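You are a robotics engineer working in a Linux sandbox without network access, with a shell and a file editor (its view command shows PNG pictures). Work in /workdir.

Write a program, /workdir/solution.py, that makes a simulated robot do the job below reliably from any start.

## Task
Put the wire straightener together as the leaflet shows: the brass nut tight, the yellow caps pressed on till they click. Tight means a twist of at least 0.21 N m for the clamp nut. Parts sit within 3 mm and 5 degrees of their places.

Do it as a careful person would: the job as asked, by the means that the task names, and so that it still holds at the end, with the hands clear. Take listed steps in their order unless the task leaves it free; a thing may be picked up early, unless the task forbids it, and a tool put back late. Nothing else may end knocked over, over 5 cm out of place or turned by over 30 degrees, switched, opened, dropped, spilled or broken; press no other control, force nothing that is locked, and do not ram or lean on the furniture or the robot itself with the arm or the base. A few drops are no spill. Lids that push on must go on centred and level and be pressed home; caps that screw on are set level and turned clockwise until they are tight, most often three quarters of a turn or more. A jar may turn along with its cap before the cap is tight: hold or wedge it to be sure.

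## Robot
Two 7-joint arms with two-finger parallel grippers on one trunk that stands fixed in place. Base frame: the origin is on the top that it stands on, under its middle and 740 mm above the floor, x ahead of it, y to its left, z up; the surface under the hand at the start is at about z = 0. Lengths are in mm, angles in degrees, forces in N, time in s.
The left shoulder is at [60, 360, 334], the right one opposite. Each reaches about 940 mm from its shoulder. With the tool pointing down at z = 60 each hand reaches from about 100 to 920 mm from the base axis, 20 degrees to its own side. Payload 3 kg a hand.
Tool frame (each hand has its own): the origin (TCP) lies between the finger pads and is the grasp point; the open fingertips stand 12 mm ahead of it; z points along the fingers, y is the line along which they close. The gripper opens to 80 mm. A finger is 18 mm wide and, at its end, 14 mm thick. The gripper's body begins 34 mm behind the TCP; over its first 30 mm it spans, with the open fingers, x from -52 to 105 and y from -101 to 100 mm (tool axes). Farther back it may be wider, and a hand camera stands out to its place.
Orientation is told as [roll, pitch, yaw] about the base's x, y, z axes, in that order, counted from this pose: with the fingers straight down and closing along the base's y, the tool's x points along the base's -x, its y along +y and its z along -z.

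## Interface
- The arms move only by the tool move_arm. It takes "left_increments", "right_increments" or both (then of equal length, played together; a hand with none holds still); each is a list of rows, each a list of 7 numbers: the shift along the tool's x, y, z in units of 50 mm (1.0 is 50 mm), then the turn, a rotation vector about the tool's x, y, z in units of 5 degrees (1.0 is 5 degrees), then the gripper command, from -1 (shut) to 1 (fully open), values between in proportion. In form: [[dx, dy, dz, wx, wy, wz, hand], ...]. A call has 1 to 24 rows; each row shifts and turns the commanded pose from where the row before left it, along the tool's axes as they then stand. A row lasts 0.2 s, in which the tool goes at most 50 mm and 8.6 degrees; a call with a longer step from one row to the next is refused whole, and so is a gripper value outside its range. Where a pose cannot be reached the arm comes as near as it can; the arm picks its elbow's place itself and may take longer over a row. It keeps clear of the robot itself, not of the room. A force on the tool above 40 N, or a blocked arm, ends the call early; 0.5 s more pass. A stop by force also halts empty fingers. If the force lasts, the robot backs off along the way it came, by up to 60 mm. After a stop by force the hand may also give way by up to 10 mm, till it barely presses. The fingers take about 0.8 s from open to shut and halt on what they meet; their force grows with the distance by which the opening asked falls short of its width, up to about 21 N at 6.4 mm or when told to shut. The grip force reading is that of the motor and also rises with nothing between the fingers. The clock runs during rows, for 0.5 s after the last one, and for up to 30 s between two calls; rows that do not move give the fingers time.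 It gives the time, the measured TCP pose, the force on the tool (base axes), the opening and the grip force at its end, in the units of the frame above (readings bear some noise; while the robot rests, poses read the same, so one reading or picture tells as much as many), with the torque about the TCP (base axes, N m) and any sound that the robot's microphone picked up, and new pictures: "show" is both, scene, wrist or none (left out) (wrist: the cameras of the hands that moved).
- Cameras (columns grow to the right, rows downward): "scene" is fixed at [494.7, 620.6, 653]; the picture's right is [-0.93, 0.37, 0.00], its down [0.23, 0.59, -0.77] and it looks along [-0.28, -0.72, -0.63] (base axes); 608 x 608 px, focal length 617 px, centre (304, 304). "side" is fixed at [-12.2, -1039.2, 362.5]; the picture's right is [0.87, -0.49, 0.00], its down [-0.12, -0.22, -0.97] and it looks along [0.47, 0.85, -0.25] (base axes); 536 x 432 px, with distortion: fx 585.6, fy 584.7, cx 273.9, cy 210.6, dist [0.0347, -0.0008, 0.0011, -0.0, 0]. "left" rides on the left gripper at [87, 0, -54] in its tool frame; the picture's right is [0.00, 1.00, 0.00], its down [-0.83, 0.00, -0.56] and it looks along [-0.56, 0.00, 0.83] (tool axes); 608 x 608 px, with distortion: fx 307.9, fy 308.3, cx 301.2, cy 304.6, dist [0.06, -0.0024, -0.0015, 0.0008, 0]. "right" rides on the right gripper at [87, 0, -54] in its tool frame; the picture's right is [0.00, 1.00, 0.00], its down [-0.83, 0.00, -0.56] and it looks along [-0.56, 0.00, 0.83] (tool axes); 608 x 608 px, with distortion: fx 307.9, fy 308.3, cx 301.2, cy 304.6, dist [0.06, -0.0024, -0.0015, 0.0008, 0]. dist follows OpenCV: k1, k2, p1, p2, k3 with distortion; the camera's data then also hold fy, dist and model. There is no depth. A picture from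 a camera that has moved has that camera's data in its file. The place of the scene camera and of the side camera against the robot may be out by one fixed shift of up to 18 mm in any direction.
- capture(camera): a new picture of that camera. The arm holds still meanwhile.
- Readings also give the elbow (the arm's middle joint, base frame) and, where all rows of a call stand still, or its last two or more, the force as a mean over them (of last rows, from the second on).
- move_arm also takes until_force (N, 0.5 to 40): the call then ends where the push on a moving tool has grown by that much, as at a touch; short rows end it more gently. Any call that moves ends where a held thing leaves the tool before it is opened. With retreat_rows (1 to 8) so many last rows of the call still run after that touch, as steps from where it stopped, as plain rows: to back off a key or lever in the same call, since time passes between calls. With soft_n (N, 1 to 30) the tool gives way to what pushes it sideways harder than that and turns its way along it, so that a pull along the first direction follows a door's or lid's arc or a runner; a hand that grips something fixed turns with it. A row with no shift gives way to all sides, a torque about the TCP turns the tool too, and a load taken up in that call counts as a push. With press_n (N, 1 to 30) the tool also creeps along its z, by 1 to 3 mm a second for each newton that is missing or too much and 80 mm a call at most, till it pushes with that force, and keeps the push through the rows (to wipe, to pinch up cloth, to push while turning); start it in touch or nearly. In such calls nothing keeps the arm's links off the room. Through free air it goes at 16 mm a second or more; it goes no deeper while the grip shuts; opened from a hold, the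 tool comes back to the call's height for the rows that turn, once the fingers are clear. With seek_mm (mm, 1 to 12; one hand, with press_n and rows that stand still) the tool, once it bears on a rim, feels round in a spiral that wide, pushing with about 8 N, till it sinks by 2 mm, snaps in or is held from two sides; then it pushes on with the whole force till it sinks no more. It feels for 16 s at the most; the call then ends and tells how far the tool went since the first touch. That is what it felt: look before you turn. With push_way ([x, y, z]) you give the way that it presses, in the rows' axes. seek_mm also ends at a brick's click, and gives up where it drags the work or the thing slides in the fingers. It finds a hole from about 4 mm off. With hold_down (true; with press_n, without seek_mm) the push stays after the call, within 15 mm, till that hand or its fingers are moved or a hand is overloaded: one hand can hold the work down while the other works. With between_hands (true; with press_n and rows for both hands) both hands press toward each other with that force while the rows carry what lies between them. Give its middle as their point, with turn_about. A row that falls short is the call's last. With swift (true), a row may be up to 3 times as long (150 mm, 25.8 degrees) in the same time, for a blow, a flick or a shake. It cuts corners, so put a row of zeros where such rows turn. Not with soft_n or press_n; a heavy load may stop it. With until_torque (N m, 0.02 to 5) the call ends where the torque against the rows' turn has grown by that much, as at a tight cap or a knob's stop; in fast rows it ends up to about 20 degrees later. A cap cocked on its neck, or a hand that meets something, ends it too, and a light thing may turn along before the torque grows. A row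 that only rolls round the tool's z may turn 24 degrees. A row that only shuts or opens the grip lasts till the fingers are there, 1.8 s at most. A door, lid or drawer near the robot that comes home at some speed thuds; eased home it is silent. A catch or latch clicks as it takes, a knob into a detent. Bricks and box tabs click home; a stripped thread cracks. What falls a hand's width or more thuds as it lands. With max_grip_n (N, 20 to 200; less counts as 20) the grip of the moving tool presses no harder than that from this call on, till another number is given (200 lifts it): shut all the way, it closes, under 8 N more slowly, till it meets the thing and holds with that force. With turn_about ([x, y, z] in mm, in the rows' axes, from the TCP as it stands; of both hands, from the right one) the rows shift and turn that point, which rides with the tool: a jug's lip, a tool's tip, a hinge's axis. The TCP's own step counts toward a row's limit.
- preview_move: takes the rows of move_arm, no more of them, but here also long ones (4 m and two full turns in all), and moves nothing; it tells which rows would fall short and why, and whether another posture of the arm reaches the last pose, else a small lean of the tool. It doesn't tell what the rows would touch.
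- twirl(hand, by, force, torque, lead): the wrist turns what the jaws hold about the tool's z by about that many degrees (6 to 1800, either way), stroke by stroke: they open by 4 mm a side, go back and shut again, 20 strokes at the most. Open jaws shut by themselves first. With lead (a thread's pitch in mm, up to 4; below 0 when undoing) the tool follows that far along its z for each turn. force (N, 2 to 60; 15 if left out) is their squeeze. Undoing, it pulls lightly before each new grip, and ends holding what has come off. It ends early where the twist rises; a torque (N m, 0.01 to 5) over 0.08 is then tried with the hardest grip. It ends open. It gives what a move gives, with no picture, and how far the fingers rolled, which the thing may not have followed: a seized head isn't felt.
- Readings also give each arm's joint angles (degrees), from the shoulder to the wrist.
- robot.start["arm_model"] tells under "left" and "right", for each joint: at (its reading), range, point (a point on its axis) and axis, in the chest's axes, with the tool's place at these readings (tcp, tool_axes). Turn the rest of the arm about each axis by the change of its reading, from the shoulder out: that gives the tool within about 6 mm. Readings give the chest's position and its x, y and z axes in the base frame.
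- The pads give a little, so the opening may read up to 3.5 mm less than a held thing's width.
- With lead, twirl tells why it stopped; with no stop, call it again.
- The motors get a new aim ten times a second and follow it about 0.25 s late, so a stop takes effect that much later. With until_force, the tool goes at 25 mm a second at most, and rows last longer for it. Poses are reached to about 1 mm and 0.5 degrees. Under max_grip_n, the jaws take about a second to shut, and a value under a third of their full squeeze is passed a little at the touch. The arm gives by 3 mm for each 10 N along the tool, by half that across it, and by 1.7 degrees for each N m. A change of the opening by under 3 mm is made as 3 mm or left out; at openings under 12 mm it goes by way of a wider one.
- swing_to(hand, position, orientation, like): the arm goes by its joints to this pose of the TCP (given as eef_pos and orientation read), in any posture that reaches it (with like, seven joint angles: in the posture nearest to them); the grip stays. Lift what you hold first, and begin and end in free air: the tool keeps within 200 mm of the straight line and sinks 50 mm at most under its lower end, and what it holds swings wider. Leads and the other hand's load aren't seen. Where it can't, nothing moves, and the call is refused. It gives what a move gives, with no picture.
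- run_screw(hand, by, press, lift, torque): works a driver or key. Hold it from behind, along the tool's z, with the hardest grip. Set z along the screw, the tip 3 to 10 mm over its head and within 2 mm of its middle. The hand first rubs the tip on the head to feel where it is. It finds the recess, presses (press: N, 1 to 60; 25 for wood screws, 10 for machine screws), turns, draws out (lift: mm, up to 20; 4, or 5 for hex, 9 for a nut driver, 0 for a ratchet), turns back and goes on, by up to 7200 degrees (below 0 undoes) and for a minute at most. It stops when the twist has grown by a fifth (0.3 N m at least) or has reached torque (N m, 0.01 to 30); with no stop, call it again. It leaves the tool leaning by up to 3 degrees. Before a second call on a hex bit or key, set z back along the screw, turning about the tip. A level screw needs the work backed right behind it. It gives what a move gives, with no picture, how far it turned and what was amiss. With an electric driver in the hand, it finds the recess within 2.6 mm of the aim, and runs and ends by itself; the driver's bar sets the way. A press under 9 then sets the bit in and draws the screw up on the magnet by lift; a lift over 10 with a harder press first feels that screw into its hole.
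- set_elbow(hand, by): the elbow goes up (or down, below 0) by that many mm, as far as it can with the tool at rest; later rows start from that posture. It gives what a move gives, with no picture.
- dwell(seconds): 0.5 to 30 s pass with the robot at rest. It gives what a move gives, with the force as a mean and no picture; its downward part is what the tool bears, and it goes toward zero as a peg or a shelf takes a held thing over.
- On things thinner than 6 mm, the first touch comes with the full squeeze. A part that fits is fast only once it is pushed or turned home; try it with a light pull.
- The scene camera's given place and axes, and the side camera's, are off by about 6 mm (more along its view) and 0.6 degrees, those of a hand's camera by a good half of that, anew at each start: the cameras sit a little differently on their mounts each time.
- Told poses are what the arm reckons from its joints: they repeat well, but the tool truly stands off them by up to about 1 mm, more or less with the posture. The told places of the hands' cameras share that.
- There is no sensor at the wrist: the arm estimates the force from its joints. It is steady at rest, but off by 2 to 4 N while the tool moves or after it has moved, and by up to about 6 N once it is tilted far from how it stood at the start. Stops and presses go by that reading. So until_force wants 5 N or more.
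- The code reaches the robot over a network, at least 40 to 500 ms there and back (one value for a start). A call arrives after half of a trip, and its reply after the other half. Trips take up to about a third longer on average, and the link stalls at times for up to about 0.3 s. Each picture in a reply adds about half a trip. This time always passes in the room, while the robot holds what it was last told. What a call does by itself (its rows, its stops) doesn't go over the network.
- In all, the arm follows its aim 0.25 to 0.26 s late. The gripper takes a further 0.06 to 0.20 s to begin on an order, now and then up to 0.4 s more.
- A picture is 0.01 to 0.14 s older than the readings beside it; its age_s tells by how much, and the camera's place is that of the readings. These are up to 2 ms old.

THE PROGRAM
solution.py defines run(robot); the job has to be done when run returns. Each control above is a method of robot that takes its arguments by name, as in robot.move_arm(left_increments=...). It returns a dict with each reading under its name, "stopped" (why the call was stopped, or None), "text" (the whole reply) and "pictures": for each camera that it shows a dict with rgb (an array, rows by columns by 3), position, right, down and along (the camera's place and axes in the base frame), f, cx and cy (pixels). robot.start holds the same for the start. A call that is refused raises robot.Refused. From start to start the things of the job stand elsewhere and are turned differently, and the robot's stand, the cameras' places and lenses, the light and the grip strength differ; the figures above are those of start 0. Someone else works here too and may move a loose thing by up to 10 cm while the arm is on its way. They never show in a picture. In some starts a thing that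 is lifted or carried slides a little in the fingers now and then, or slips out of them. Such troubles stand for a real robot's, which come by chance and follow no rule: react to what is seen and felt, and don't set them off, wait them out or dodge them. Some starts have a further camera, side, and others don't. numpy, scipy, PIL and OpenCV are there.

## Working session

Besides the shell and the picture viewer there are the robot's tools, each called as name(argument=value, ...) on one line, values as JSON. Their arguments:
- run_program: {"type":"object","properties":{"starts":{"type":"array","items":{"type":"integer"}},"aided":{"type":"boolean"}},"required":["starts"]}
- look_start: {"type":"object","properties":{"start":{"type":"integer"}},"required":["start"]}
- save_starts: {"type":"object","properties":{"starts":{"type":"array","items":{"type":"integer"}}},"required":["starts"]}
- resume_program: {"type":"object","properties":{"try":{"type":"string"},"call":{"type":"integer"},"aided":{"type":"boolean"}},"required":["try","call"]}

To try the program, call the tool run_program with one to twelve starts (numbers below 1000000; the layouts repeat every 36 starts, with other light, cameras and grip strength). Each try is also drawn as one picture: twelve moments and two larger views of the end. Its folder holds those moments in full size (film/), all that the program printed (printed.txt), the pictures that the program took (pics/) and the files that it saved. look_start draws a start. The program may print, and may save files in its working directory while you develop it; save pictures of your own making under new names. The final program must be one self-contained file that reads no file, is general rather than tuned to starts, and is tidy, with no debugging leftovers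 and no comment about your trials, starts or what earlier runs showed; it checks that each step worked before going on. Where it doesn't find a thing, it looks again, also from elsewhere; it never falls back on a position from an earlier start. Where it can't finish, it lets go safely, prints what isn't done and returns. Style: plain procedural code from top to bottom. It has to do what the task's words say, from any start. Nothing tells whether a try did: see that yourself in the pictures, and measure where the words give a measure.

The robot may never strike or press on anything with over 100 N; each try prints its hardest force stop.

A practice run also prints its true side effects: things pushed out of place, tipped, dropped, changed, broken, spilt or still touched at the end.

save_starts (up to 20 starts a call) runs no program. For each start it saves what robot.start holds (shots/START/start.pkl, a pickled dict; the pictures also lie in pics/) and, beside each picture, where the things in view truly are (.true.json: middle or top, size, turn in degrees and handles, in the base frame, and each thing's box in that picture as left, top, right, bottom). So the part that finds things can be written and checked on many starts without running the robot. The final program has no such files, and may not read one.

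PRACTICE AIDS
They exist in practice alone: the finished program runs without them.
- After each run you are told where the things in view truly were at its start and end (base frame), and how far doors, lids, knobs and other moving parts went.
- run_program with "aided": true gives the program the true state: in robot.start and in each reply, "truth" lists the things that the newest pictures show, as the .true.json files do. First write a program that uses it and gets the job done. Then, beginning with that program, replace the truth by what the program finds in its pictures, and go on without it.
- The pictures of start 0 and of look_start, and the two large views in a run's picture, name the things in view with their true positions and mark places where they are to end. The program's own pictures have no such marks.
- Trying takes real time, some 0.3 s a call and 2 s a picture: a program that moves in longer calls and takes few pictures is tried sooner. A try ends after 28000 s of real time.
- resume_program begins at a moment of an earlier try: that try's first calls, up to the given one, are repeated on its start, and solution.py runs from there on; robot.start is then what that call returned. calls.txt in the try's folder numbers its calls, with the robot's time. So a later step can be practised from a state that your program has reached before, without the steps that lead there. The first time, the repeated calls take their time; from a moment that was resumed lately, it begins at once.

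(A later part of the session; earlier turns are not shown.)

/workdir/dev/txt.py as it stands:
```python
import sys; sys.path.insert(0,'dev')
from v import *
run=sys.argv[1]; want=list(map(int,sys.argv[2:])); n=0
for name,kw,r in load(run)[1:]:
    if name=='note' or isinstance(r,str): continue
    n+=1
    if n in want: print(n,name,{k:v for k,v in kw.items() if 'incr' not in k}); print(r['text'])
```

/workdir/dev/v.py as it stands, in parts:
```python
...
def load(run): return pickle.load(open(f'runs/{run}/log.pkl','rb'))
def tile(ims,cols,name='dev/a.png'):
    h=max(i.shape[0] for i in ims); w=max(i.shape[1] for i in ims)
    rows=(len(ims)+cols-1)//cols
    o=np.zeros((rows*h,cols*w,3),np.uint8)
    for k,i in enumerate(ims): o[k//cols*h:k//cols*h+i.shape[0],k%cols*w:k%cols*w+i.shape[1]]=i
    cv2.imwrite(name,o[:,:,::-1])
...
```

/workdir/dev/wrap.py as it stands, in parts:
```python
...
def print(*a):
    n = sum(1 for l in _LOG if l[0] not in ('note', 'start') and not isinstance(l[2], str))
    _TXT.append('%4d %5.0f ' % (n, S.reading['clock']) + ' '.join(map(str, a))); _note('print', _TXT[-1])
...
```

```bash
cd /workdir && cat src/20_arm.py
```

```text
# ---------------------------------------------------------------- kinematics

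def forward(hand, q):
    """Tool poses, joint points and joint axes for rows of joint angles."""
    model = S.model[hand]
    angle = np.radians(np.atleast_2d(q) - model["at"])
    turn = np.tile(np.eye(3), (len(angle), 1, 1))
    shift = np.tile(S.chest, (len(angle), 1))
    points, axes = [], []
    for j, (point, axis) in enumerate(zip(model["point"], model["axis"])):
        points.append(turn @ point + shift)
        axes.append(turn @ axis)
        k = np.cross(np.eye(3), axis / np.linalg.norm(axis))
        a = angle[:, j, None, None]
        turn = turn @ (np.eye(3) + np.sin(a) * k + (1 - np.cos(a)) * (k @ k))
        shift = points[-1] - turn @ point
    tool = np.tile(np.eye(4), (len(angle), 1, 1))
    tool[:, :3, :3] = turn @ model["tool_axes"].T
    tool[:, :3, 3] = turn @ model["tcp"] + shift
    return tool, np.stack(points, 1), np.stack(axes, 1)


def inverse(hand, q, goal, rounds=25, spare=4.0):
    """Moves each row of joint angles to the goal by least motion; tells which rows got there."""
    low, high = S.model[hand]["range"].T + [[spare], [-spare]]
    q = np.clip(np.atleast_2d(q), low, high)
    for _ in range(rounds + 1):
        tool, points, axes = forward(hand, q)
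        turn = goal[..., :3, :3] @ tool[:, :3, :3].transpose(0, 2, 1)
        error = np.c_[(goal[..., :3, 3] - tool[:, :3, 3]) / 300, Rotation.from_matrix(turn).as_rotvec()]
        there = np.abs(error).max(1) < 1e-3
        if there.all():
            break
        columns = np.concatenate([np.cross(axes, tool[:, None, :3, 3] - points) / 300, axes], 2)
        for _ in range(2):
            square = columns.transpose(0, 2, 1) @ columns + 2e-4 * np.eye(6)
            step = np.degrees(columns @ np.linalg.solve(square, error[..., None]))[..., 0]
            stuck = ((q <= low) & (step < 0)) | ((q >= high) & (step > 0))
            columns = columns * ~stuck[..., None]
        q = np.clip(q + step / np.maximum(1, np.abs(step).max(1, keepdims=True) / 20), low, high)
    return q, there


def awkwardness(hand, q):
    """Grows near the joints' ends and with a swung elbow or a flipped wrist."""
    low, high = S.model[hand]["range"].T
    cramped = np.maximum(0, 22 - np.minimum(q - low, high - q))
    swung = np.abs(np.sin(np.radians(q[:, 1])) * np.sin(np.radians(q[:, 2])))
    return (cramped ** 2).sum(1) / 10 + 40 * swung + 0.05 * np.abs(q[:, 2]) + 0.15 * np.abs(q[:, 4])


def postures(hand, goal):
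    """Distinct joint angles that put the tool at the goal, the easiest first."""
    x, y = goal[:2, 3] - S.model[hand]["point"][0][:2]
    bearing = -SIDE[hand] * np.degrees(np.arctan2(y, x))
    seeds = [[0, 10, 0, 130, 0, 55], [0, 50, 0, 70, 0, 60]]
    for s in (1, -1):
        seeds += [[0, 20, 10 * s, 157, 145 * s, -8], [-20 * s, 20, 35 * s, 158, 145 * s, -15],
                  [0, 20, 12 * s, 160, 100 * s, -5], [-35 * s, 35, 45 * s, 130, -25 * s, 50],
                  [-55 * s, 55, 65 * s, 150, -60 * s, 45]]
    q = np.c_[seeds, np.zeros(len(seeds))]
    q[:, 6] = wrap(bearing + SIDE[hand] * yaw_of(goal) - q[:, 4] + 45) - 45
    q[:, 0] += bearing
    q, there = inverse(hand, q, goal)
    q = q[there]
    kept = []
    for row in q[np.argsort(awkwardness(hand, q))]:
        if all(np.abs(row - k).max() > 12 for k in kept):
            kept.append(row)
    return kept


# ---------------------------------------------------------------- clearance

def hand_balls(opening):
    """The hand as balls (x, y, z, radius) in the tool frame."""
    half = opening / 2
    balls = [grid([-14, 0, 14], np.linspace(-95, 95, 18), [-44], [8]),
             grid([0], np.linspace(-80, 80, 7), [-64, -95], [24]),
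             grid([-44], [-9, 9], [-58, -76], [10]), grid([-52], [-16, 16], [-50, -83], [3]),
             grid([0], [0], [-125, -165, -205, -250], [47]),
             [[0, -66, -138, 30], [65, 0, -79, 9], [48, 0, -87, 9]]]
    for s in (1, -1):
        balls += [grid([-6, 0, 6], [s * (half + 3), s * (half + 11)], [9, 2, -6], [3]),
                  grid([-4, 4], [s * (half + 14)], [-17], [7]), grid([-4, 4], [s * (half + 19)], [-29], [7]),
                  [[92, 11 * s, -60, 8], [100, 11 * s, -72, 8], [83, 11 * s, -66, 8]]]
    return np.vstack(balls)


def link_balls(points, axes):
    """Balls round the shoulder and upper arm, and round the elbow, forearm and wrist."""
    def ball(centre, radius):
        return np.c_[centre, np.full(len(centre), radius)]

    shoulder, elbow, wrist = points[:, 1], points[:, 3], points[:, 4]
    upper = [ball(shoulder + k * axes[:, 1], 62) for k in (-70, 0, 70)]
    upper += [ball(shoulder + t * (points[:, 2] - shoulder), 66) for t in (0.25, 0.5, 0.75)]
    back = axes[:, 4] * np.sign(((elbow - wrist) * axes[:, 4]).sum(1, keepdims=True))
    lower = [ball(elbow + k * axes[:, 3], 62) for k in (-52, 52)]
    lower += [ball(wrist + k * back, 60) for k in (310, 250, 200)]
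    lower += [ball(wrist + k * back + aside * axes[:, 5], radius)
              for k, aside, radius in ((140, 55, 48), (75, 78, 44), (0, 78, 52), (0, 8, 52))]
    return np.stack(upper, 1), np.stack(lower, 1)


def block(pose, x, y, half_x, half_y, radius, top):
    """An upright solid on the table: a rectangle widened by a radius."""
    return np.r_[apply(pose, np.array([x, y, 0.0]))[:2], yaw_of(pose), half_x, half_y, radius, pose[2, 3] + top]


def part_blocks(part):
    pose = part.pose
    if part.kind == "slide" and part.lie == UPRIGHT:
        return [block(pose, 0, 0, 29, 56, 0, 12)] + [block(pose, -17, y, 0, 0, 5, 37) for y in (-32, 32)]
    half_x, half_y, top = solid_of(part).max(0)
    if len(turns_of(part)) > 2:
        return [block(pose, 0, 0, 0, 0, half_x, top)]
    return [block(pose, 0, 0, half_x, half_y, 0, top)]


def obstacles(but=None):
    """Everything low that stands on the table."""
    blocks = [block(np.eye(4), 0, 0, 0, 0, 50, 60), block(np.eye(4), -25, 0, 90, 22, 3, 110)]
    if S.plate is not None:
        blocks += [block(S.plate, 0, 0, 62.5, 150, 0, PLATE_TOP)]
        blocks += [block(S.plate, x, y, 0, 0, r, top) for x, y in PLATE_STUDS for r, top in ((5, 53), (10, 28))]
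        blocks += [block(S.plate, x, y, 0, 0, 4, 40) for x, y in PINS]
        blocks += [block(S.plate, x, y, 19.5, 13.5, 0, 28) for x, y in SOCKETS]
        blocks += [block(S.plate, x, y, 0, 0, 8, 22) for x, y in BOLTS]
    for part in S.loose + S.fitted:
        if part is not but:
            blocks += part_blocks(part)
    return np.array(blocks)


def beside(points, solid):
    """How far points lie outside a block's ground plan."""
    x, y, yaw, half_x, half_y, radius, _ = solid
    local = np.abs((points[..., :2] - [x, y]) @ frame(yaw=yaw)[:2, :2]) - [half_x, half_y]
    return np.linalg.norm(np.maximum(local, 0), axis=-1) - radius


def gap_to_blocks(balls, blocks):
    gap = np.inf
    balls = balls[balls[:, 2] - balls[:, 3] < blocks[:, 6].max() + 30]
    for solid in blocks:
        near = balls[np.linalg.norm(balls[:, :2] - solid[:2], axis=1) - balls[:, 3] < solid[3:6].sum() + 30]
        if len(near):
            outside = np.hypot(np.maximum(beside(near, solid), 0), np.maximum(near[:, 2] - solid[6], 0))
            gap = min(gap, (outside - near[:, 3]).min())
    return gap


def gap_to_leaflet(balls):
    """Until the leaflet is found, all that is lower than its top counts as taken."""
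    if S.leaflet is None:
        return (balls[:, 2] - balls[:, 3] - LEAFLET_HEIGHT)[balls[:, 0] + balls[:, 3] > 380].min(initial=np.inf)
    x, y, z = apply(np.linalg.inv(S.leaflet), balls[:, :3]).T
    before = (z * LEAFLET_RUN - x * LEAFLET_HEIGHT) / np.hypot(LEAFLET_RUN, LEAFLET_HEIGHT)
    profile = np.max([before, z - LEAFLET_HEIGHT, x - LEAFLET_DEPTH], 0)
    outside = np.hypot(np.maximum(profile, 0), np.maximum(np.abs(y) - LEAFLET_HALF_WIDTH, 0))
    return (outside - balls[:, 3]).min()


def gap_to_trunk(balls):
    """To the zones that the robot keeps free round the feet of its arms and its mast."""
    feet = [block(np.eye(4), *S.model[h]["point"][0][:2], 0, 0, radius, top)
            for h in HANDS for radius, top in ((103, 190), (90, 330))]
    mast = np.hypot(balls[:, 0] + 0.11 * np.maximum(balls[:, 2] - 60, 0), balls[:, 1]) - 28 - balls[:, 3]
    return min(gap_to_blocks(balls, np.array(feet)), mast.min())


def place_balls(tools, balls):
    """The balls as they stand at each of the tool's poses."""
    centres = balls[:, :3] @ tools[:, :3, :3].transpose(0, 2, 1) + tools[:, None, :3, 3]
    return np.dstack([centres, np.tile(balls[:, 3], (len(tools), 1))])


def gap_between(a, b):
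    """The least distance between two sets of balls, posture by posture."""
    return (np.linalg.norm(a[:, :, None, :3] - b[:, None, :, :3], axis=3) - a[:, :, None, 3] - b[:, None, :, 3]).min()


def arm_gaps(hand, q, balls, blocks, other):
    """How far an arm at rows of joint angles keeps from the things, the robot's own zones and the table."""
    tools, points, axes = forward(hand, q)
    upper, lower = link_balls(points, axes)
    bulk = place_balls(tools, balls[balls[:, 3] > 7.5])
    low = np.hstack([lower, place_balls(tools, balls)]).reshape(-1, 4)
    mine, theirs = np.hstack([upper, lower, bulk]).reshape(-1, 4), whole_arm(OTHER[hand], other)
    between = (cdist(mine[:, :3], theirs[:, :3]) - mine[:, 3:] - theirs[:, 3]).min()
    things = min(gap_to_blocks(low, blocks), gap_to_leaflet(low) - 5)
    robot = min(gap_to_trunk(low), between - 20, gap_between(bulk, upper) - 17, gap_between(lower[:, 5:], upper) - 10)
    return np.array([things, robot, (low[:, 2] - low[:, 3]).min()])


def whole_arm(hand, q):
    tools, points, axes = forward(hand, q)
    balls = hand_balls(80)
    return np.hstack([*link_balls(points, axes), place_balls(tools, balls[balls[:, 3] > 8])])[0]


# ---------------------------------------------------------------- moving

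PARKED = np.array([10.0, -45, 0, 115, 0, 110, -20])
ROW_UNITS = np.array([50, 50, 50, 5, 5, 5])
FREE_AIR = np.array([8.0, 0.0, 68.0])


def joints(hand):
    return np.array(S.reading[hand + "_joint angles"], float)


def tool_pose(hand):
    roll, pitch, yaw = S.reading[hand + "_orientation"]
    return frame(*S.reading[hand + "_eef_pos"], yaw, pitch, roll) @ DOWN


def width(hand):
    return S.reading[hand + "_gripper_width"]


def note_reply(reply):
    """Keeps a reply's readings and any click; returns why the call was stopped, if it was."""
    S.reading = reply
    S.clicked |= any(line.startswith("heard") and ("snap" in line or "click" in line)
                     for line in reply["text"].splitlines())
    if reply['stopped'] or 'heard' in reply['text']: print('      !', (reply['stopped'] or '')[:110], [l for l in reply['text'].splitlines() if l.startswith('heard')]) #D
    return reply["stopped"]


def rows_for(hand, goal, stride):
    step = step_between(tool_pose(hand), goal)
    n = int(max(1, np.ceil(np.linalg.norm(step[:3]) / stride), np.ceil(np.linalg.norm(step[3:]) / 6)))
    turns = [Rotation.from_rotvec(step[3:] * i / n, degrees=True) for i in range(n)]
    return [np.r_[t.inv().apply(step[:3]), step[3:]] / n / ROW_UNITS for t in turns]


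def increments(hand, rows):
    """Rows of shifts and turns as the robot takes them, with the present grip."""
    return {hand + "_increments": [[float(v) for v in row] + [float(S.opening[hand] / 40 - 1)] for row in rows]}


def play(hand, rows, **options):
    """Runs rows of shifts and turns; returns why they stopped early, if so."""
    for i in range(0, len(rows), 24):
        if note_reply(S.robot.move_arm(**increments(hand, rows[i:i + 24]), **options)):
            break
    return S.reading["stopped"]


def move(hand, goal, stride=20.0, **options):
    """Goes straight to a pose. A plain move that ends short, as one does after a push, is taken up again."""
    stopped = play(hand, rows_for(hand, goal, stride), **options)
    if not stopped and not options and np.linalg.norm(step_between(tool_pose(hand), goal)[:3]) > 2:
        stopped = play(hand, rows_for(hand, goal, stride))
    return stopped


def set_jaws(hand, opening):
    if opening != S.opening[hand]:
        S.opening[hand] = opening
        play(hand, np.zeros((2, 6)))


def press(hand, force, rows=8, **options):
    return play(hand, np.zeros((rows, 6)), press_n=force, **options)


def subdivided(path, stride):
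    """The postures after the first along a path, no farther apart than the stride."""
    legs = [np.linspace(a, b, int(np.abs(b - a).max() / stride) + 2)[1:] for a, b in zip(path, path[1:])]
    return np.vstack(legs)


def stopover(hand, q, spread):
    """A posture near q, higher and shifted at random."""
    shift = frame(*S.random.normal(0, 110 * spread, 2), 25 + 200 * spread * S.random.random())
    goal = shift @ forward(hand, q)[0][0]
    return inverse(hand, q + S.random.normal(0, 14 * spread, 7), goal, rounds=4, spare=10)[0][0]


def shunned(hand, q):
    """Whether one of these postures is near one that the arm could not get to."""
    return any(h == hand and (np.abs(np.atleast_2d(q) - failed).max(1) < 10).any() for h, failed in S.shunned)


def find_route(hand, start, end, balls, tries=250):
    """Clear waypoints between two postures: direct if possible, else by stopovers."""
    blocks, other = obstacles(), joints(OTHER[hand])
    wanted = np.minimum(FREE_AIR, arm_gaps(hand, np.array([start, end]), balls, blocks, other) - 0.5)
    for attempt in range(tries):
        shares = [[], [0.5], [0.0, 1.0]][attempt] if attempt < 3 else np.sort(S.random.random(attempt % 2 + 1))
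        stops = [stopover(hand, start + share * (end - start), min(1, attempt / 40)) for share in shares]
        corners = [start, *stops, end]
        route = subdivided(corners, 30)
        if not shunned(hand, route[:-1]) and all((arm_gaps(hand, path, balls, blocks, other) >= wanted).all()
                                                 for path in (route, subdivided(corners, 1.5))):
            return route
    return None


def swing(hand, q):
    """Goes to a posture nearby: by the joints or, where that is refused, by the tool's poses on the same way."""
    tools = forward(hand, np.linspace(joints(hand), q, 25)[1:])[0]
    angles = Rotation.from_matrix((tools[-1] @ DOWN)[:3, :3]).as_euler("xyz", degrees=True)
    try:
        note_reply(S.robot.swing_to(hand=hand, position=tools[-1, :3, 3].tolist(), orientation=angles.tolist(),
                                    like=q.tolist()))
    except S.robot.Refused:
        rows = [step_between(a, b) / ROW_UNITS for a, b in zip([tool_pose(hand), *tools], tools)]
        if "every row is in reach" not in S.robot.preview_move(**increments(hand, rows))["text"]:
            return False
        play(hand, rows)
    return not S.reading["stopped"] and np.abs(step_between(tool_pose(hand), tools[-1])).max() < 4


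def go_along(hand, route, balls):
    """Goes along a route, by a new way where the arm has drifted into another posture; returns where it got stuck."""
    for waypoint in route:
        drifted = np.abs(joints(hand) - waypoint).max() > 45
        if drifted: print('    drifted', joints(hand).round(), waypoint.round()) #D
        legs = find_route(hand, joints(hand), waypoint, balls) if drifted else [waypoint]
        if legs is None or not all(swing(hand, leg) for leg in legs):
            return waypoint
    return None


def travel(hand, q):
    """Takes the arm, with what it holds, to a posture by a clear route."""
    balls = np.vstack([hand_balls(width(hand))] + [load_of(part) for part in S.held if part.hand == hand])
    for _ in range(3):
        if np.abs(joints(hand) - q).max() < 1:
            return True
        route = find_route(hand, joints(hand), q, balls)
        failed = q if route is None else go_along(hand, route, balls)
        if failed is None or not all(map(holding, S.held)):
            return failed is None
        print('    way barred', route is None, failed.round()) #D
        S.shunned.append((hand, failed))
        if shunned(hand, q):
            break
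    return False


def park(hand):
    return np.abs(joints(hand) - PARKED).max() < 8 or travel(hand, PARKED)


def go_to(hand, goal):
    """Takes the empty hand to a pose in free air by an easy posture, with the other arm out of the way."""
    balls, blocks = hand_balls(width(hand)), obstacles()
    for q in postures(hand, goal)[:3]:
        if awkwardness(hand, q[None])[0] < 45 and (arm_gaps(hand, q, balls, blocks, PARKED) >= FREE_AIR).all():
            park(OTHER[hand])
            if travel(hand, q):
                return True
    return False
```

```bash
cd /workdir && python3 dev/txt.py 063_start82 123 129 130 131 | grep -v "^left\|chest" | cut -c1-400; cat dev/v.py | head -40; ls runs/063_start82/pics | grep -E "^(10[0-9]|11[0-9]|12[0-9]|13[0-9])_.*png"
```

```text
123 swing_to {'hand': 'right', 'position': [360.06398216977635, -50.067157724105584, 108.99089495335991], 'orientation': [-0.01701110633694054, -0.014823458909638923, 75.12314664949966], 'like': [45.92943068063384, 6.7292231975555525, -0.009054875826072216, 150.54467088704587, -0.013789258596592382, 22.706946725548477, -29.189639348634703]}
clock: 161.9
right_eef_pos: [359.6, -49.9, 109.2]
right_orientation: [0.0, 0.1, 75.1]
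right_wrist_force: [0.6, -0.4, -0.3]
right_torque: [0.26, -0.1, 0.08]
right_gripper_width: 30.9
right_grip_force: 34.8
right_joint angles: [44.7, 6.7, 1.2, 150.5, -0.5, 22.9, -28.8]
right_elbow: [142.8, -275.0, 637.9]
129 move_arm {'press_n': 8}
clock: 168.3
right_eef_pos: [359.1, -50.9, 69.2]
right_orientation: [-0.1, -0.3, 75.1]
right_wrist_force: [-0.4, -2.5, 6.8]
right_mean force: [-0.33, -2.51, 6.23]
right_torque: [0.27, 0.2, 0.1]
right_gripper_width: 30.8
right_grip_force: 34.7
right_joint angles: [44.4, 13.7, 1.3, 150.2, -0.9, 15.9, -28.5]
right_elbow: [169.1, -250.0, 622.0]
right joints allow a turn about the tool's z of: [190.0, -230.0]
130 move_arm {'press_n': 10, 'seek_mm': 4}
clock: 172.5
right_eef_pos: [355.6, -51.6, 67.7]
right_orientation: [0.0, 0.0, 75.0]
right_wrist_force: [-0.5, 0.1, 0.9]
right_mean force: [0.05, -1.49, 7.1]
right_torque: [0.26, 0.03, 0.01]
right_gripper_width: 30.9
right_grip_force: 35.3
right_joint angles: [44.7, 13.7, 1.3, 150.5, -1.2, 15.8, -28.0]
right_elbow: [169.1, -250.0, 622.0]
right joints allow a turn about the tool's z of: [190.0, -230.0]
the right tool went since the first touch: [-3.6, -0.6, -1.4]
stops so far: 1, the hardest at 40 N
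stopped in row 8 (right hand): the force on the tool passed its limit at 40 N (the readings are from after the stop); the commanded pose is now the measured one
131 twirl {'hand': 'right', 'by': 1800, 'force': 15, 'torque': 0.35, 'lead': 1.25}
clock: 203.6
right_eef_pos: [355.9, -51.7, 67.9]
right_orientation: [-0.9, -0.2, 85.1]
right_wrist_force: [1.4, -0.5, 0.9]
right_mean force: [1.38, -0.49, 1.06]
right_torque: [0.23, -0.02, 0.05]
right_gripper_width: 0.0
right_grip_force: 0.1
right_joint angles: [44.7, 13.6, 1.1, 150.8, -3.4, 14.9, -36.1]
right_elbow: [169.1, -250.0, 622.0]
stops so far: 1, the hardest at 40 N
fingers rolled: 170.0
strokes: 2
stopped: the grip shut on nothing
import pickle,numpy as np,cv2
def load(run): return pickle.load(open(f'runs/{run}/log.pkl','rb'))
def tile(ims,cols,name='dev/a.png'):
    h=max(i.shape[0] for i in ims); w=max(i.shape[1] for i in ims)
    rows=(len(ims)+cols-1)//cols
    o=np.zeros((rows*h,cols*w,3),np.uint8)
    for k,i in enumerate(ims): o[k//cols*h:k//cols*h+i.shape[0],k%cols*w:k%cols*w+i.shape[1]]=i
    cv2.imwrite(name,o[:,:,::-1])
def crop(im,c,r,s):
    M=np.array([[s,0,s*(r-c[0])],[0,s,s*(r-c[1])]],float)
    return cv2.warpAffine(im,M,(int(2*r*s),int(2*r*s)),flags=cv2.INTER_CUBIC)
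def bright(im,g=1.5): return np.clip(im*g,0,255).astype(np.uint8)
111_right.png
114_right.png
122_right.png
131_right.png
134_right.png
```

```bash
cd /workdir && python3 -c "
import sys; sys.path.insert(0,'dev')
from v import *
import glob,os
L=load('063_start82'); n=0; ims=[]
for name,kw,r in L[1:]:
    if name=='note' or isinstance(r,str): continue
    n+=1
    if name=='capture' and 105<n<152:
        p=list(r['pictures'].values())[0]; print(n, p.keys()); 
        if 'rgb' in p: ims.append(p['rgb'])
print(len(ims))
if ims: tile(ims[:6],3)
"; ls runs/063_start82/film; sed -n 101,124p runs/063_start82/calls.txt | tr '\n' ';'
```

```text
109 dict_keys(['position', 'right', 'down', 'along', 'f', 'cx', 'cy', 'fy', 'dist', 'model', 'age_s', 'png'])
111 dict_keys(['position', 'right', 'down', 'along', 'f', 'cx', 'cy', 'fy', 'dist', 'model', 'age_s', 'png'])
124 dict_keys(['position', 'right', 'down', 'along', 'f', 'cx', 'cy', 'fy', 'dist', 'model', 'age_s', 'png'])
126 dict_keys(['position', 'right', 'down', 'along', 'f', 'cx', 'cy', 'fy', 'dist', 'model', 'age_s', 'png'])
142 dict_keys(['position', 'right', 'down', 'along', 'f', 'cx', 'cy', 'fy', 'dist', 'model', 'age_s', 'png'])
144 dict_keys(['position', 'right', 'down', 'along', 'f', 'cx', 'cy', 'fy', 'dist', 'model', 'age_s', 'png'])
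151 dict_keys(['position', 'right', 'down', 'along', 'f', 'cx', 'cy', 'fy', 'dist', 'model', 'age_s', 'png'])
0
00_0s.png
01_48s.png
02_92s.png
03_149s.png
04_266s.png
05_413s.png
06_666s.png
07_823s.png
08_1031s.png
09_1276s.png
10_1591s.png
11_1918s.png
101 127.4 s capture;102 129.4 s move_arm;103 130.6 s swing_to;104 132.0 s swing_to;105 133.4 s swing_to;106 134.9 s swing_to;107 136.3 s swing_to;108 137.9 s swing_to;109 138.0 s capture;110 141.0 s move_arm;111 141.1 s capture;112 143.2 s move_arm;113 144.6 s move_arm;114 147.4 s move_arm;115 149.4 s swing_to;116 150.7 s swing_to;117 152.2 s swing_to;118 153.8 s swing_to;119 155.3 s swing_to;120 156.8 s swing_to;121 158.6 s swing_to;122 160.2 s swing_to;123 161.9 s swing_to;124 162.0 s capture;
```

```bash
cd /workdir && python3 -c "
import sys; sys.path.insert(0,'dev')
from v import *
L=load('063_start82'); n=0; ims=[]
for name,kw,r in L[1:]:
    if name=='note' or isinstance(r,str): continue
    n+=1
    if name=='capture' and 105<n<152:
        p=list(r['pictures'].values())[0]; 
        x=p['png']
        im=cv2.imdecode(np.frombuffer(x,np.uint8),1)[:,:,::-1] if isinstance(x,bytes) else cv2.imread(x)[:,:,::-1]
        ims.append(im)
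tile([ims[1],ims[2],ims[3],ims[6]],2)
"
```

```text
Traceback (most recent call last):
  File "<string>", line 11, in <module>
    im=cv2.imdecode(np.frombuffer(x,np.uint8),1)[:,:,::-1] if isinstance(x,bytes) else cv2.imread(x)[:,:,::-1]
                                                                                       ~~~~~~~~~~^^^
cv2.error: OpenCV(4.12.0) :-1: error: (-5:Bad argument) in function 'imread'
> Overload resolution failed:
>  - Expected 'filename' to be a str or path-like object
>  - Expected 'filename' to be a str or path-like object
>  - Expected 'filename' to be a str or path-like object
```

View /workdir/dev/a.png

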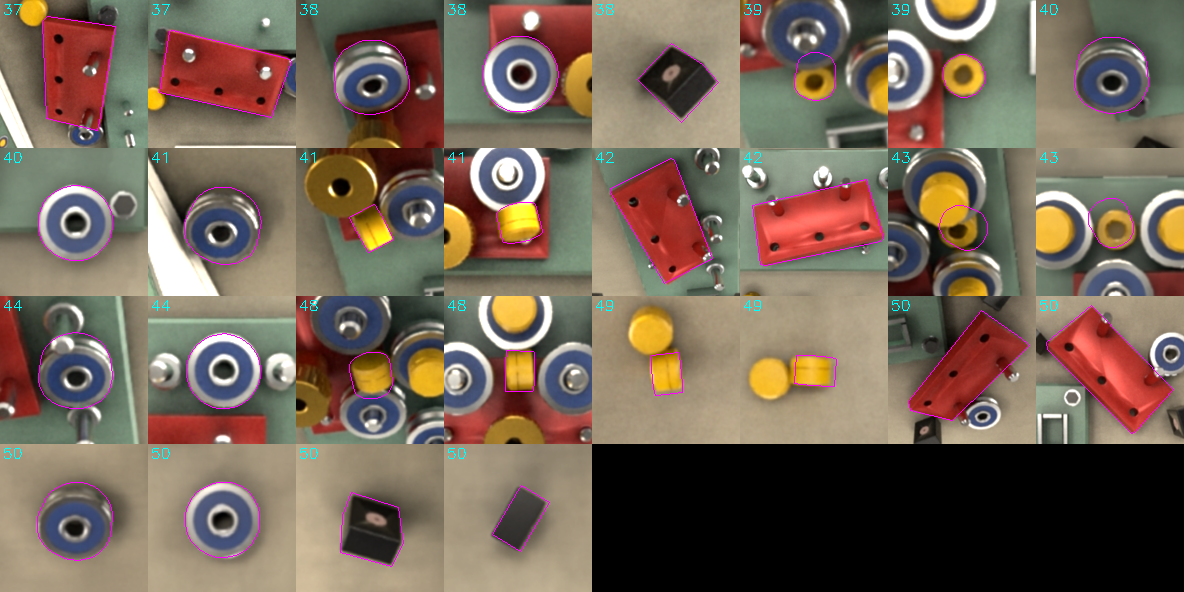

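```bash
cd /workdir && cat dev/off.py | head -50; cat dev/wrap.py | head -70
```

```text
import sys; sys.path.insert(0,'dev')
import pickle, glob, json, time
from v import *
from prog import *
import prog
np.set_printoptions(precision=2,suppress=True,linewidth=170)
class Fake:
    pass
def unpng(p):
    q=dict(p); q['rgb']=cv2.imdecode(p['png'],1); return q
def setup(run):
    L=load(run); st=dict(L[0][2]); st['pictures']={}
    for h in HANDS:
        j=json.load(open(f'runs/{run}/pics/000_{h}.json')); st['pictures'][h]=j
    R=Fake(); R.start=st; begin(R); return L,R
def views(run):
    L,R=setup(run); out=[]; notes=[]
    for i,(name,kw,r) in enumerate(L[1:],1):
        if name=='note': notes.append(kw); continue
        if name=='capture':
            h=kw['camera']
            if h not in HANDS: continue
            R.capture=lambda camera,r=r:{'pictures':{camera:unpng(r['pictures'][camera])}}
            v=look(h); v.i=i; v.reading=S.reading; v.notes=notes; notes=[]; out.append(v)
        elif isinstance(r,dict) and 'left_eef_pos' in r: S.reading=r
    return out
def truth(run):
    n=int(run.split('start')[1])%36
    return pickle.load(open('dev/lay.pkl','rb'))[n]
def img(v,mask=False):
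    im=np.clip(v.rgb,0,255).astype(np.uint8).copy()
    if mask:
        c,_=cv2.findContours(v.hidden,cv2.RETR_LIST,cv2.CHAIN_APPROX_NONE); cv2.drawContours(im,c,-1,(255,0,0),1)
    return im
def draw(v,items,s=1,box=None,mask=False,reach=2):
    im=img(v,mask); U=[]
    if s!=1: im=cv2.resize(im,None,fx=s,fy=s,interpolation=cv2.INTER_CUBIC)
    for shape,pose in items:
        if isinstance(shape,str): shape=SHAPES[shape]
        P,N,E=find_edges(v,shape,pose,reach); u=project(v,apply(pose,P)); U.append(u)
        ok=np.abs(((u-E)*N).sum(1))<1
        for z,o in zip((u+.5)*s,ok): cv2.circle(im,(int(z[0]),int(z[1])),0 if s<3 else 1,(0,255,0) if o else (255,0,255),-1)
    if box:
        c=np.vstack(U).mean(0) if len(np.vstack(U)) else np.array([304,304]); x,y=np.clip(c-box,0,608-2*box).astype(int)*s; im=im[y:y+2*box*s,x:x+2*box*s]
    return im
NAME={'roller slide':'slide','grooved roller':'roller','wire guide':'guide','clamp nut':'nut','stud cap':'cap'}
def tparts(run):
    return [SimpleNamespace(kind=NAME[t['name']],pose=frame(t['centre'][0],t['centre'][1],0,t['yaw']+90*(NAME[t['name']]=='slide'))) for t in truth(run)['things'] if t['name'] in NAME]
def tleaf(run):
    t=[t for t in truth(run)['things'] if t['name']=='leaflet'][0]


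import pickle as _pk, time as _tm, traceback as _tb
_run = run
_LOG = []
class _Spy:
    def __init__(s, r): s.r = r; s.start = r.start; s.Refused = r.Refused
    def __getattr__(s, name):
        def f(**kw):
            try: out = getattr(s.r, name)(**kw)
            except s.r.Refused as e:
                _LOG.append((name, kw, 'REFUSED ' + str(e))); print('   refused', name, str(e)[:100]); raise
            rec = dict(out); rec['pictures'] = {c: {k: v for k, v in p.items() if k != 'rgb'} | {'png': cv2.imencode('.png', p['rgb'])[1]} for c, p in out['pictures'].items()}
            _LOG.append((name, kw, rec)); return out
        return f
import builtins as _bi
_TXT = []
def print(*a):
    n = sum(1 for l in _LOG if l[0] not in ('note', 'start') and not isinstance(l[2], str))
    _TXT.append('%4d %5.0f ' % (n, S.reading['clock']) + ' '.join(map(str, a))); _note('print', _TXT[-1])
def _note(*a): _LOG.append(('note', a, None))
def _mark(label):
    n = sum(1 for l in _LOG if l[0] not in ('note', 'start') and not isinstance(l[2], str))
    _note('state', label, n, _pk.dumps({k: ({**v, 'pictures': {}} if k == 'reading' else v) for k, v in vars(S).items() if k != 'robot'}))
def _restore(robot):
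    import base64, zlib
    vars(S).update(_pk.loads(zlib.decompress(base64.b64decode(_STATE)))); S.robot = robot
def run(robot):
    np.set_printoptions(suppress=True, linewidth=200); t = _tm.time(); c = _tm.process_time()
    _LOG.append(('start', {}, {k: v for k, v in robot.start.items() if k != 'pictures'}))
    try: _run(_Spy(robot))
    finally:
        _pk.dump(_LOG, open('log.pkl', 'wb')); open('dbg.txt', 'w').write('\n'.join(_TXT) + '\n'); _bi.print(_TXT[-1] if _TXT else '', 'real %.0f s, cpu %.0f s' % (_tm.time() - t, _tm.process_time() - c))
```

```bash
cd /workdir && python3 -c "
import sys; sys.path.insert(0,'dev')
from v import *
L=load('063_start82'); n=0; ims=[]
for name,kw,r in L[1:]:
    if name=='note' or isinstance(r,str): continue
    n+=1
    if name=='capture' and 105<n<152:
        p=list(r['pictures'].values())[0]; 
        ims.append(cv2.imdecode(p['png'],1))
tile([ims[1],ims[2],ims[3],ims[6]],2)
"
```

```text
(no output)
```

View /workdir/dev/a.png

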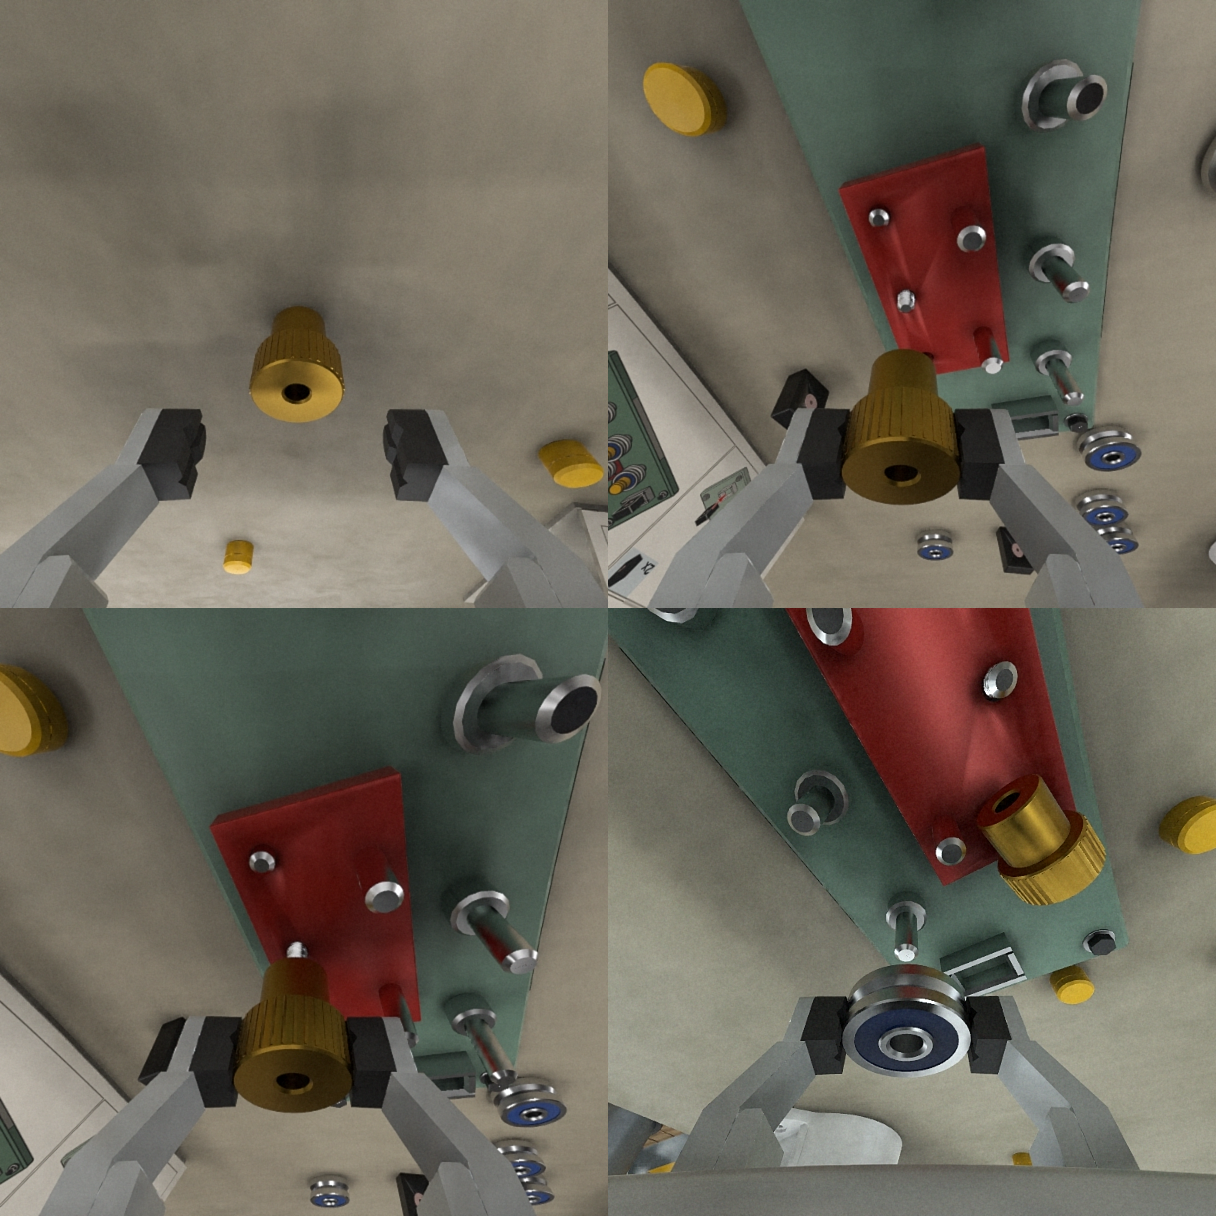

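```bash
cd /workdir && cat src/30_see.py
```

```text
# ---------------------------------------------------------------- pictures

TABLE_COLOUR = np.array([130.0, 120.0, 100.0])
GREEN, RED, BLUE, YELLOW, BRASS = (-1, 1, 0), (1, -1, 0), (-1, 0, 1), (1, 0, -1), (0, 1, -1)
BRIGHT, DARK = (1, 0, 0), (-0.34, -0.33, -0.33)


def told_mount(hand):
    picture = S.reading["pictures"][hand]
    camera = np.eye(4)
    camera[:3, :3] = Rotation.from_matrix(np.array([picture[k] for k in ("right", "down", "along")]).T).as_matrix()
    camera[:3, 3] = picture["position"]
    return np.linalg.inv(tool_pose(hand)) @ camera


def camera_of(view):
    return view.tool @ S.mount[view.hand]


def depth(view, points):
    camera = camera_of(view)
    return (points - camera[:3, 3]) @ camera[:3, 2]


def project(view, points):
    camera = camera_of(view)
    seen = (points - camera[:3, 3]) @ camera[:3, :3]
    x, y = (seen[..., i] / np.maximum(seen[..., 2], 1) for i in (0, 1))
    k1, k2, p1, p2, k3 = view.dist
    r = np.minimum(x * x + y * y, 6)
    bent = np.stack([x * k + 2 * p1 * x * y + p2 * (r + 2 * x * x), y * k + p1 * (r + 2 * y * y) + 2 * p2 * x * y], -1)
    return bent * view.focal + view.centre


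def on_level(view, pixels, z):
    """Where the rays through the pixels meet the given height."""
    flat = cv2.undistortPoints((np.reshape(pixels, (-1, 1, 2)) - view.centre) / view.focal, np.eye(3), view.dist)
    camera = camera_of(view)
    rays = np.c_[flat[:, 0], np.ones(len(flat))] @ camera[:3, :3].T
    return camera[:3, 3] + rays * (z - camera[2, 3]) / np.minimum(rays[:, 2:], -1e-3)


def cover(view, mask, points, margin=0):
    """Sets the pixels that the convex body of these points takes up."""
    ahead = depth(view, points) > 15
    if ahead.any():
        hull = cv2.convexHull(project(view, points[ahead]).round().astype(np.int32))
        cv2.fillConvexPoly(mask, hull, 1)
        if margin:
            cv2.polylines(mask, [hull], True, 1, 2 * margin)
    return mask


def read_at(image, pixels, outside):
    """The image's values at the nearest pixels."""
    column, row = np.moveaxis(np.rint(pixels).astype(int), -1, 0)
    inside = (column >= 3) & (row >= 3) & (column < image.shape[1] - 3) & (row < image.shape[0] - 3)
    return np.where(inside, image[row * inside, column * inside], outside)


def robot_mask(view):
    """The pixels that the fingers, the arms and the mast take up."""
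    mask = np.zeros(view.rgb.shape[:2], np.uint8)
    half = width(view.hand) / 2
    bodies = [grid([-30, 24], np.linspace(-100, 100, 9), [-36])]
    for s in (1, -1):
        bodies += [grid([-9, 9], [s * half, s * (half + 14)], [-9, 12]),
                   np.vstack([grid([-9, 9], [s * (half + 4), s * (half + 15)], [-6]),
                              grid([-11, 11], [s * (half + 6), s * (half + 28)], [-36])])]
    for corners in bodies:
        cover(view, mask, apply(view.tool, corners), 4)
    cover(view, mask, np.vstack([ring(0, 0, 0, 50), ring(0, 0, 60, 50)]), 2)
    cover(view, mask, grid([-120, 72], [-27, 27], [60, 112]), 2)
    for hand in HANDS:
        x, y = S.model[hand]["point"][0][:2]
        cover(view, mask, np.vstack([ring(x, y, 0, 74), ring(x - 100, y, 0, 96), ring(x, y, 200, 62)]))
        for *centre, radius in whole_arm(hand, joints(hand)):
            if radius > 40 and depth(view, centre) > 1.7 * radius:
                cover(view, mask, centre + radius * np.vstack([np.roll(ring(0, 0, 0, 1, 8), i, 1) for i in range(3)]))
    return mask


def look(hand):
    """A picture from the hand's camera, with colours scaled so that the table always looks alike."""
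    picture = S.robot.capture(camera=hand)["pictures"][hand]
    view = SimpleNamespace(hand=hand, tool=tool_pose(hand), rgb=np.array(picture["rgb"], np.float32),
                           focal=np.array([picture["f"], picture.get("fy", picture["f"])]),
                           centre=np.array([picture["cx"], picture["cy"]]) - 0.5,
                           dist=np.array(picture.get("dist", np.zeros(5)), float))
    view.hidden, view.screens = robot_mask(view), []
    spots = project(view, grid(np.arange(100, 480, 10), np.arange(-420, 420, 10), [0]))
    column, row = np.rint(spots[read_at(view.hidden, spots, 1) == 0]).astype(int).T
    table = np.median(view.rgb[row, column] if len(row) > 100 else view.rgb[view.hidden == 0], 0)
    tint = S.tint.setdefault(hand, TABLE_COLOUR / table)
    view.rgb = cv2.GaussianBlur(view.rgb * np.float32(tint * TABLE_COLOUR[1] / (tint * table)[1]), (0, 0), 0.7)
    return view


# ---------------------------------------------------------------- fitting shapes to edges

def slab(half_x, half_y, top, chamfer):
    """A block with chamfered edges."""
    x, y = half_x - chamfer, half_y - chamfer
    return np.vstack([grid([-half_x, half_x], [-y, y], [chamfer, top - chamfer]), grid([-x, x], [-y, y], [top]),
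                      grid([-x, x], [-half_y, half_y], [chamfer, top - chamfer])])


# Convex outlines, each with the colour that is stronger inside it than outside and the least step at its edge.
SHAPES = {
    "plate": [(slab(62.5, 150, PLATE_TOP, 3), GREEN, 3)]
             + [(lathed((51.2, 5), (53, 3.5), at=at), BRIGHT, 8) for at in PLATE_STUDS]
             + [(lathed((26.3, 10), (28, 8.5), at=at), BRIGHT, 8) for at in PLATE_STUDS]
             + [(lathed((30.8, 4), at=at), BRIGHT, 8) for at in PINS[::2]]
             + [(grid([x - 19.5, x + 19.5], [y - 13.5, y + 13.5], [28]), BRIGHT, 8) for x, y in SOCKETS]
             + [(lathed((16.8, 8.3), at=at), BRIGHT, 8) for at in BOLTS],
    "slide": [(slab(29, 56, 12, 0.5), RED, 8)]
             + [(lathed((12, 4.3), at=(16, y)), (-1, 0, 0), 8) for y in (-42, 0, 42)]
             + [(lathed((35.2, 5), (37, 3.5), at=(-17, y)), (0, 1, 0), 8) for y in (-32, 32)],
    "roller": [],
    "cap": [(lathed((1.3, 10.93), (13.5, 10.93), (15, 9.4)), YELLOW, 8)],
    "nut": [(lathed((20, 15.65), (35, 15.65), (36, 14.6)), BRASS, 5), (lathed((0, 11.25), (19, 11.25)), BRASS, 5)],
    "guide": [(grid([-7.7, 7.7], [-13.7, 13.7], [0.6, 34]), DARK, 6)],
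    "leaflet": [(np.array([[x, y, z] for x, z in ((0, 2), (LEAFLET_RUN, LEAFLET_HEIGHT))
                           for y in (-LEAFLET_HALF_WIDTH, LEAFLET_HALF_WIDTH)]), BRIGHT, 8)],
}

# Round marks that show only on a face turned to the camera: the face's frame, radius, colour and least step.
MARKS = {
    "slide": [],
    "roller": [(frame(z=8, pitch=pitch) @ frame(z=z), radius, colour, least) for pitch in (0, 180)
               for z, radius, colour, least in ((6.95, 15.87, BLUE, 5), (7.2, 8.6, YELLOW, 5), (6.9, 5.1, DARK, 8))],
    "cap": [(frame(z=1.1, pitch=180), 5.15, DARK, 8)],
    "nut": [(frame(z=34.8), 4.25, DARK, 8), (frame(z=1, pitch=180), 4.25, DARK, 8)],
    "guide": [(frame(8 * s, 0, 20, pitch=90 * s), 5.6, BRIGHT, 8) for s in (1, -1)],
}


def marks_of(view, part, pose):
    """The outlines of a part's marks that face the camera."""
    shape = []
    for face, radius, colour, least in MARKS[part.kind]:
        face = own_frame(part) @ face
        eye = apply(np.linalg.inv(pose @ face), camera_of(view)[:3, 3])
        if eye[2] > 0.25 * np.linalg.norm(eye):
            shape.append((apply(face, lathed((0, radius))), colour, least))
    return shape


def shape_of(view, part, pose):
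    own = own_frame(part)
    return [(apply(own, corners), *edge) for corners, *edge in SHAPES[part.kind]] + marks_of(view, part, pose)


def outline(view, pose, corners):
    """Points a few pixels apart round the outline of a convex body, and the outward directions there."""
    pixels = project(view, apply(pose, corners))
    a = cv2.convexHull(pixels.astype(np.float32), returnPoints=False)[:, 0]
    b = np.roll(a, -1)
    along = pixels[b] - pixels[a]
    length = np.linalg.norm(along, axis=1)
    ends = np.r_[0, np.cumsum(length)]
    spacing = max(2.5, ends[-1] / 400)
    at = np.arange(spacing / 2, ends[-1], spacing)
    k = np.searchsorted(ends, at) - 1
    t = (at - ends[k]) / length[k]
    clear = (length[k] < 12) | (np.minimum(t, 1 - t) * length[k] > 2.5)
    k, t = k[clear], t[clear, None]
    return corners[a[k]] * (1 - t) + corners[b[k]] * t, np.c_[along[k, 1], -along[k, 0]] / length[k, None]


def screened(view, points):
    """Which of the points lie in or behind the blocks that are taken as screens in this picture."""
    toward = camera_of(view)[:3, 3] - points
    rays = points + np.arange(2, 90, 3)[:, None, None] * toward / np.linalg.norm(toward, axis=1, keepdims=True)
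    behind = np.zeros(len(points), bool)
    for solid in view.screens:
        behind |= ((beside(rays, solid) <= 0) & (rays[..., 2] < solid[6])).any(0)
    return behind


def find_edges(view, shape, pose, reach):
    """The outlines' points in sight, their outward directions, and the edge found for each (NaN if none)."""
    offsets = np.arange(-reach - 1, reach + 1.01, 0.5)
    result = [(np.zeros((0, 3)), np.zeros((0, 2)), np.zeros((0, 2)))]
    shape = [entry for entry in shape if depth(view, apply(pose, entry[0])).min() > 15]
    filled = {colour: np.zeros_like(view.hidden) for _, colour, _ in shape}
    for corners, colour, _ in shape:
        cover(view, filled[colour], apply(pose, corners))
    for corners, colour, least in shape:
        points, normals = outline(view, pose, corners)
        pixels = project(view, apply(pose, points))
        sight = (read_at(view.hidden, pixels, 1) == 0) & (read_at(filled[colour], pixels + 2 * normals, 0) == 0)
        sight &= ~screened(view, apply(pose, points))
        points, normals, pixels = points[sight], normals[sight], pixels[sight]
        lines = pixels[:, None] + offsets[:, None] * normals[:, None]
        lines = np.stack([lines + k * normals[:, None, ::-1] * [1, -1] for k in (-1, 0, 1)])
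        profile = sum(weight * map_coordinates(view.rgb[..., c], [lines[..., 1], lines[..., 0]], order=1).mean(0)
                      for c, weight in enumerate(colour) if weight)
        drop = profile[:, :-2] - profile[:, 2:]
        peak = np.argmax(drop[:, 1:-1], 1) + 1
        before, best, after = (drop[np.arange(len(peak)), peak + i] for i in (-1, 0, 1))
        offset = offsets[peak + 1] + 0.25 * (before - after) / np.minimum(before - 2 * best + after, -1e-6)
        edges = pixels + normals * offset[:, None]
        real = (best > least) & (best >= before) & (best >= after) & (read_at(view.hidden, edges, 1) == 0)
        result.append((points, normals, np.where(real[:, None], edges, np.nan)))
    return [np.concatenate(column) for column in zip(*result)]


def fit(view, shape, pose, doubt, reaches, axes=np.eye(4)):
    """Moves a shape onto the picture's edges; also tells what share of its outline is then matched.

    doubt tells how far the pose may be off along and about each of the axes, which are given in its own frame.
    """
    def moved(step):
        return pose @ axes @ nudge(step * doubt) @ np.linalg.inv(axes)

    def misses(step):
        return ((project(view, apply(moved(step), points[real])) - edges[real]) * normals[real]).sum(1)

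    step = np.zeros(6)
    for reach in reaches:
        points, normals, edges = find_edges(view, shape, moved(step), reach)
        real = ~np.isnan(edges[:, 0])
        if real.sum() < 8:
            return pose, 0.0
        miss = misses(step)
        slope = np.array([misses(step + 1e-3 * unit) - miss for unit in np.eye(6)]).T / 1e-3
        change = np.zeros(6)
        for _ in range(6):
            weight = 1 / (1 + ((miss + slope @ change) / (reach / 5)) ** 2)
            change = -np.linalg.solve((slope.T * weight) @ slope + np.eye(6), slope.T @ (weight * miss) + step)
        step += change
    return moved(step), (np.abs(misses(step)) < 1).sum() / len(real)
```

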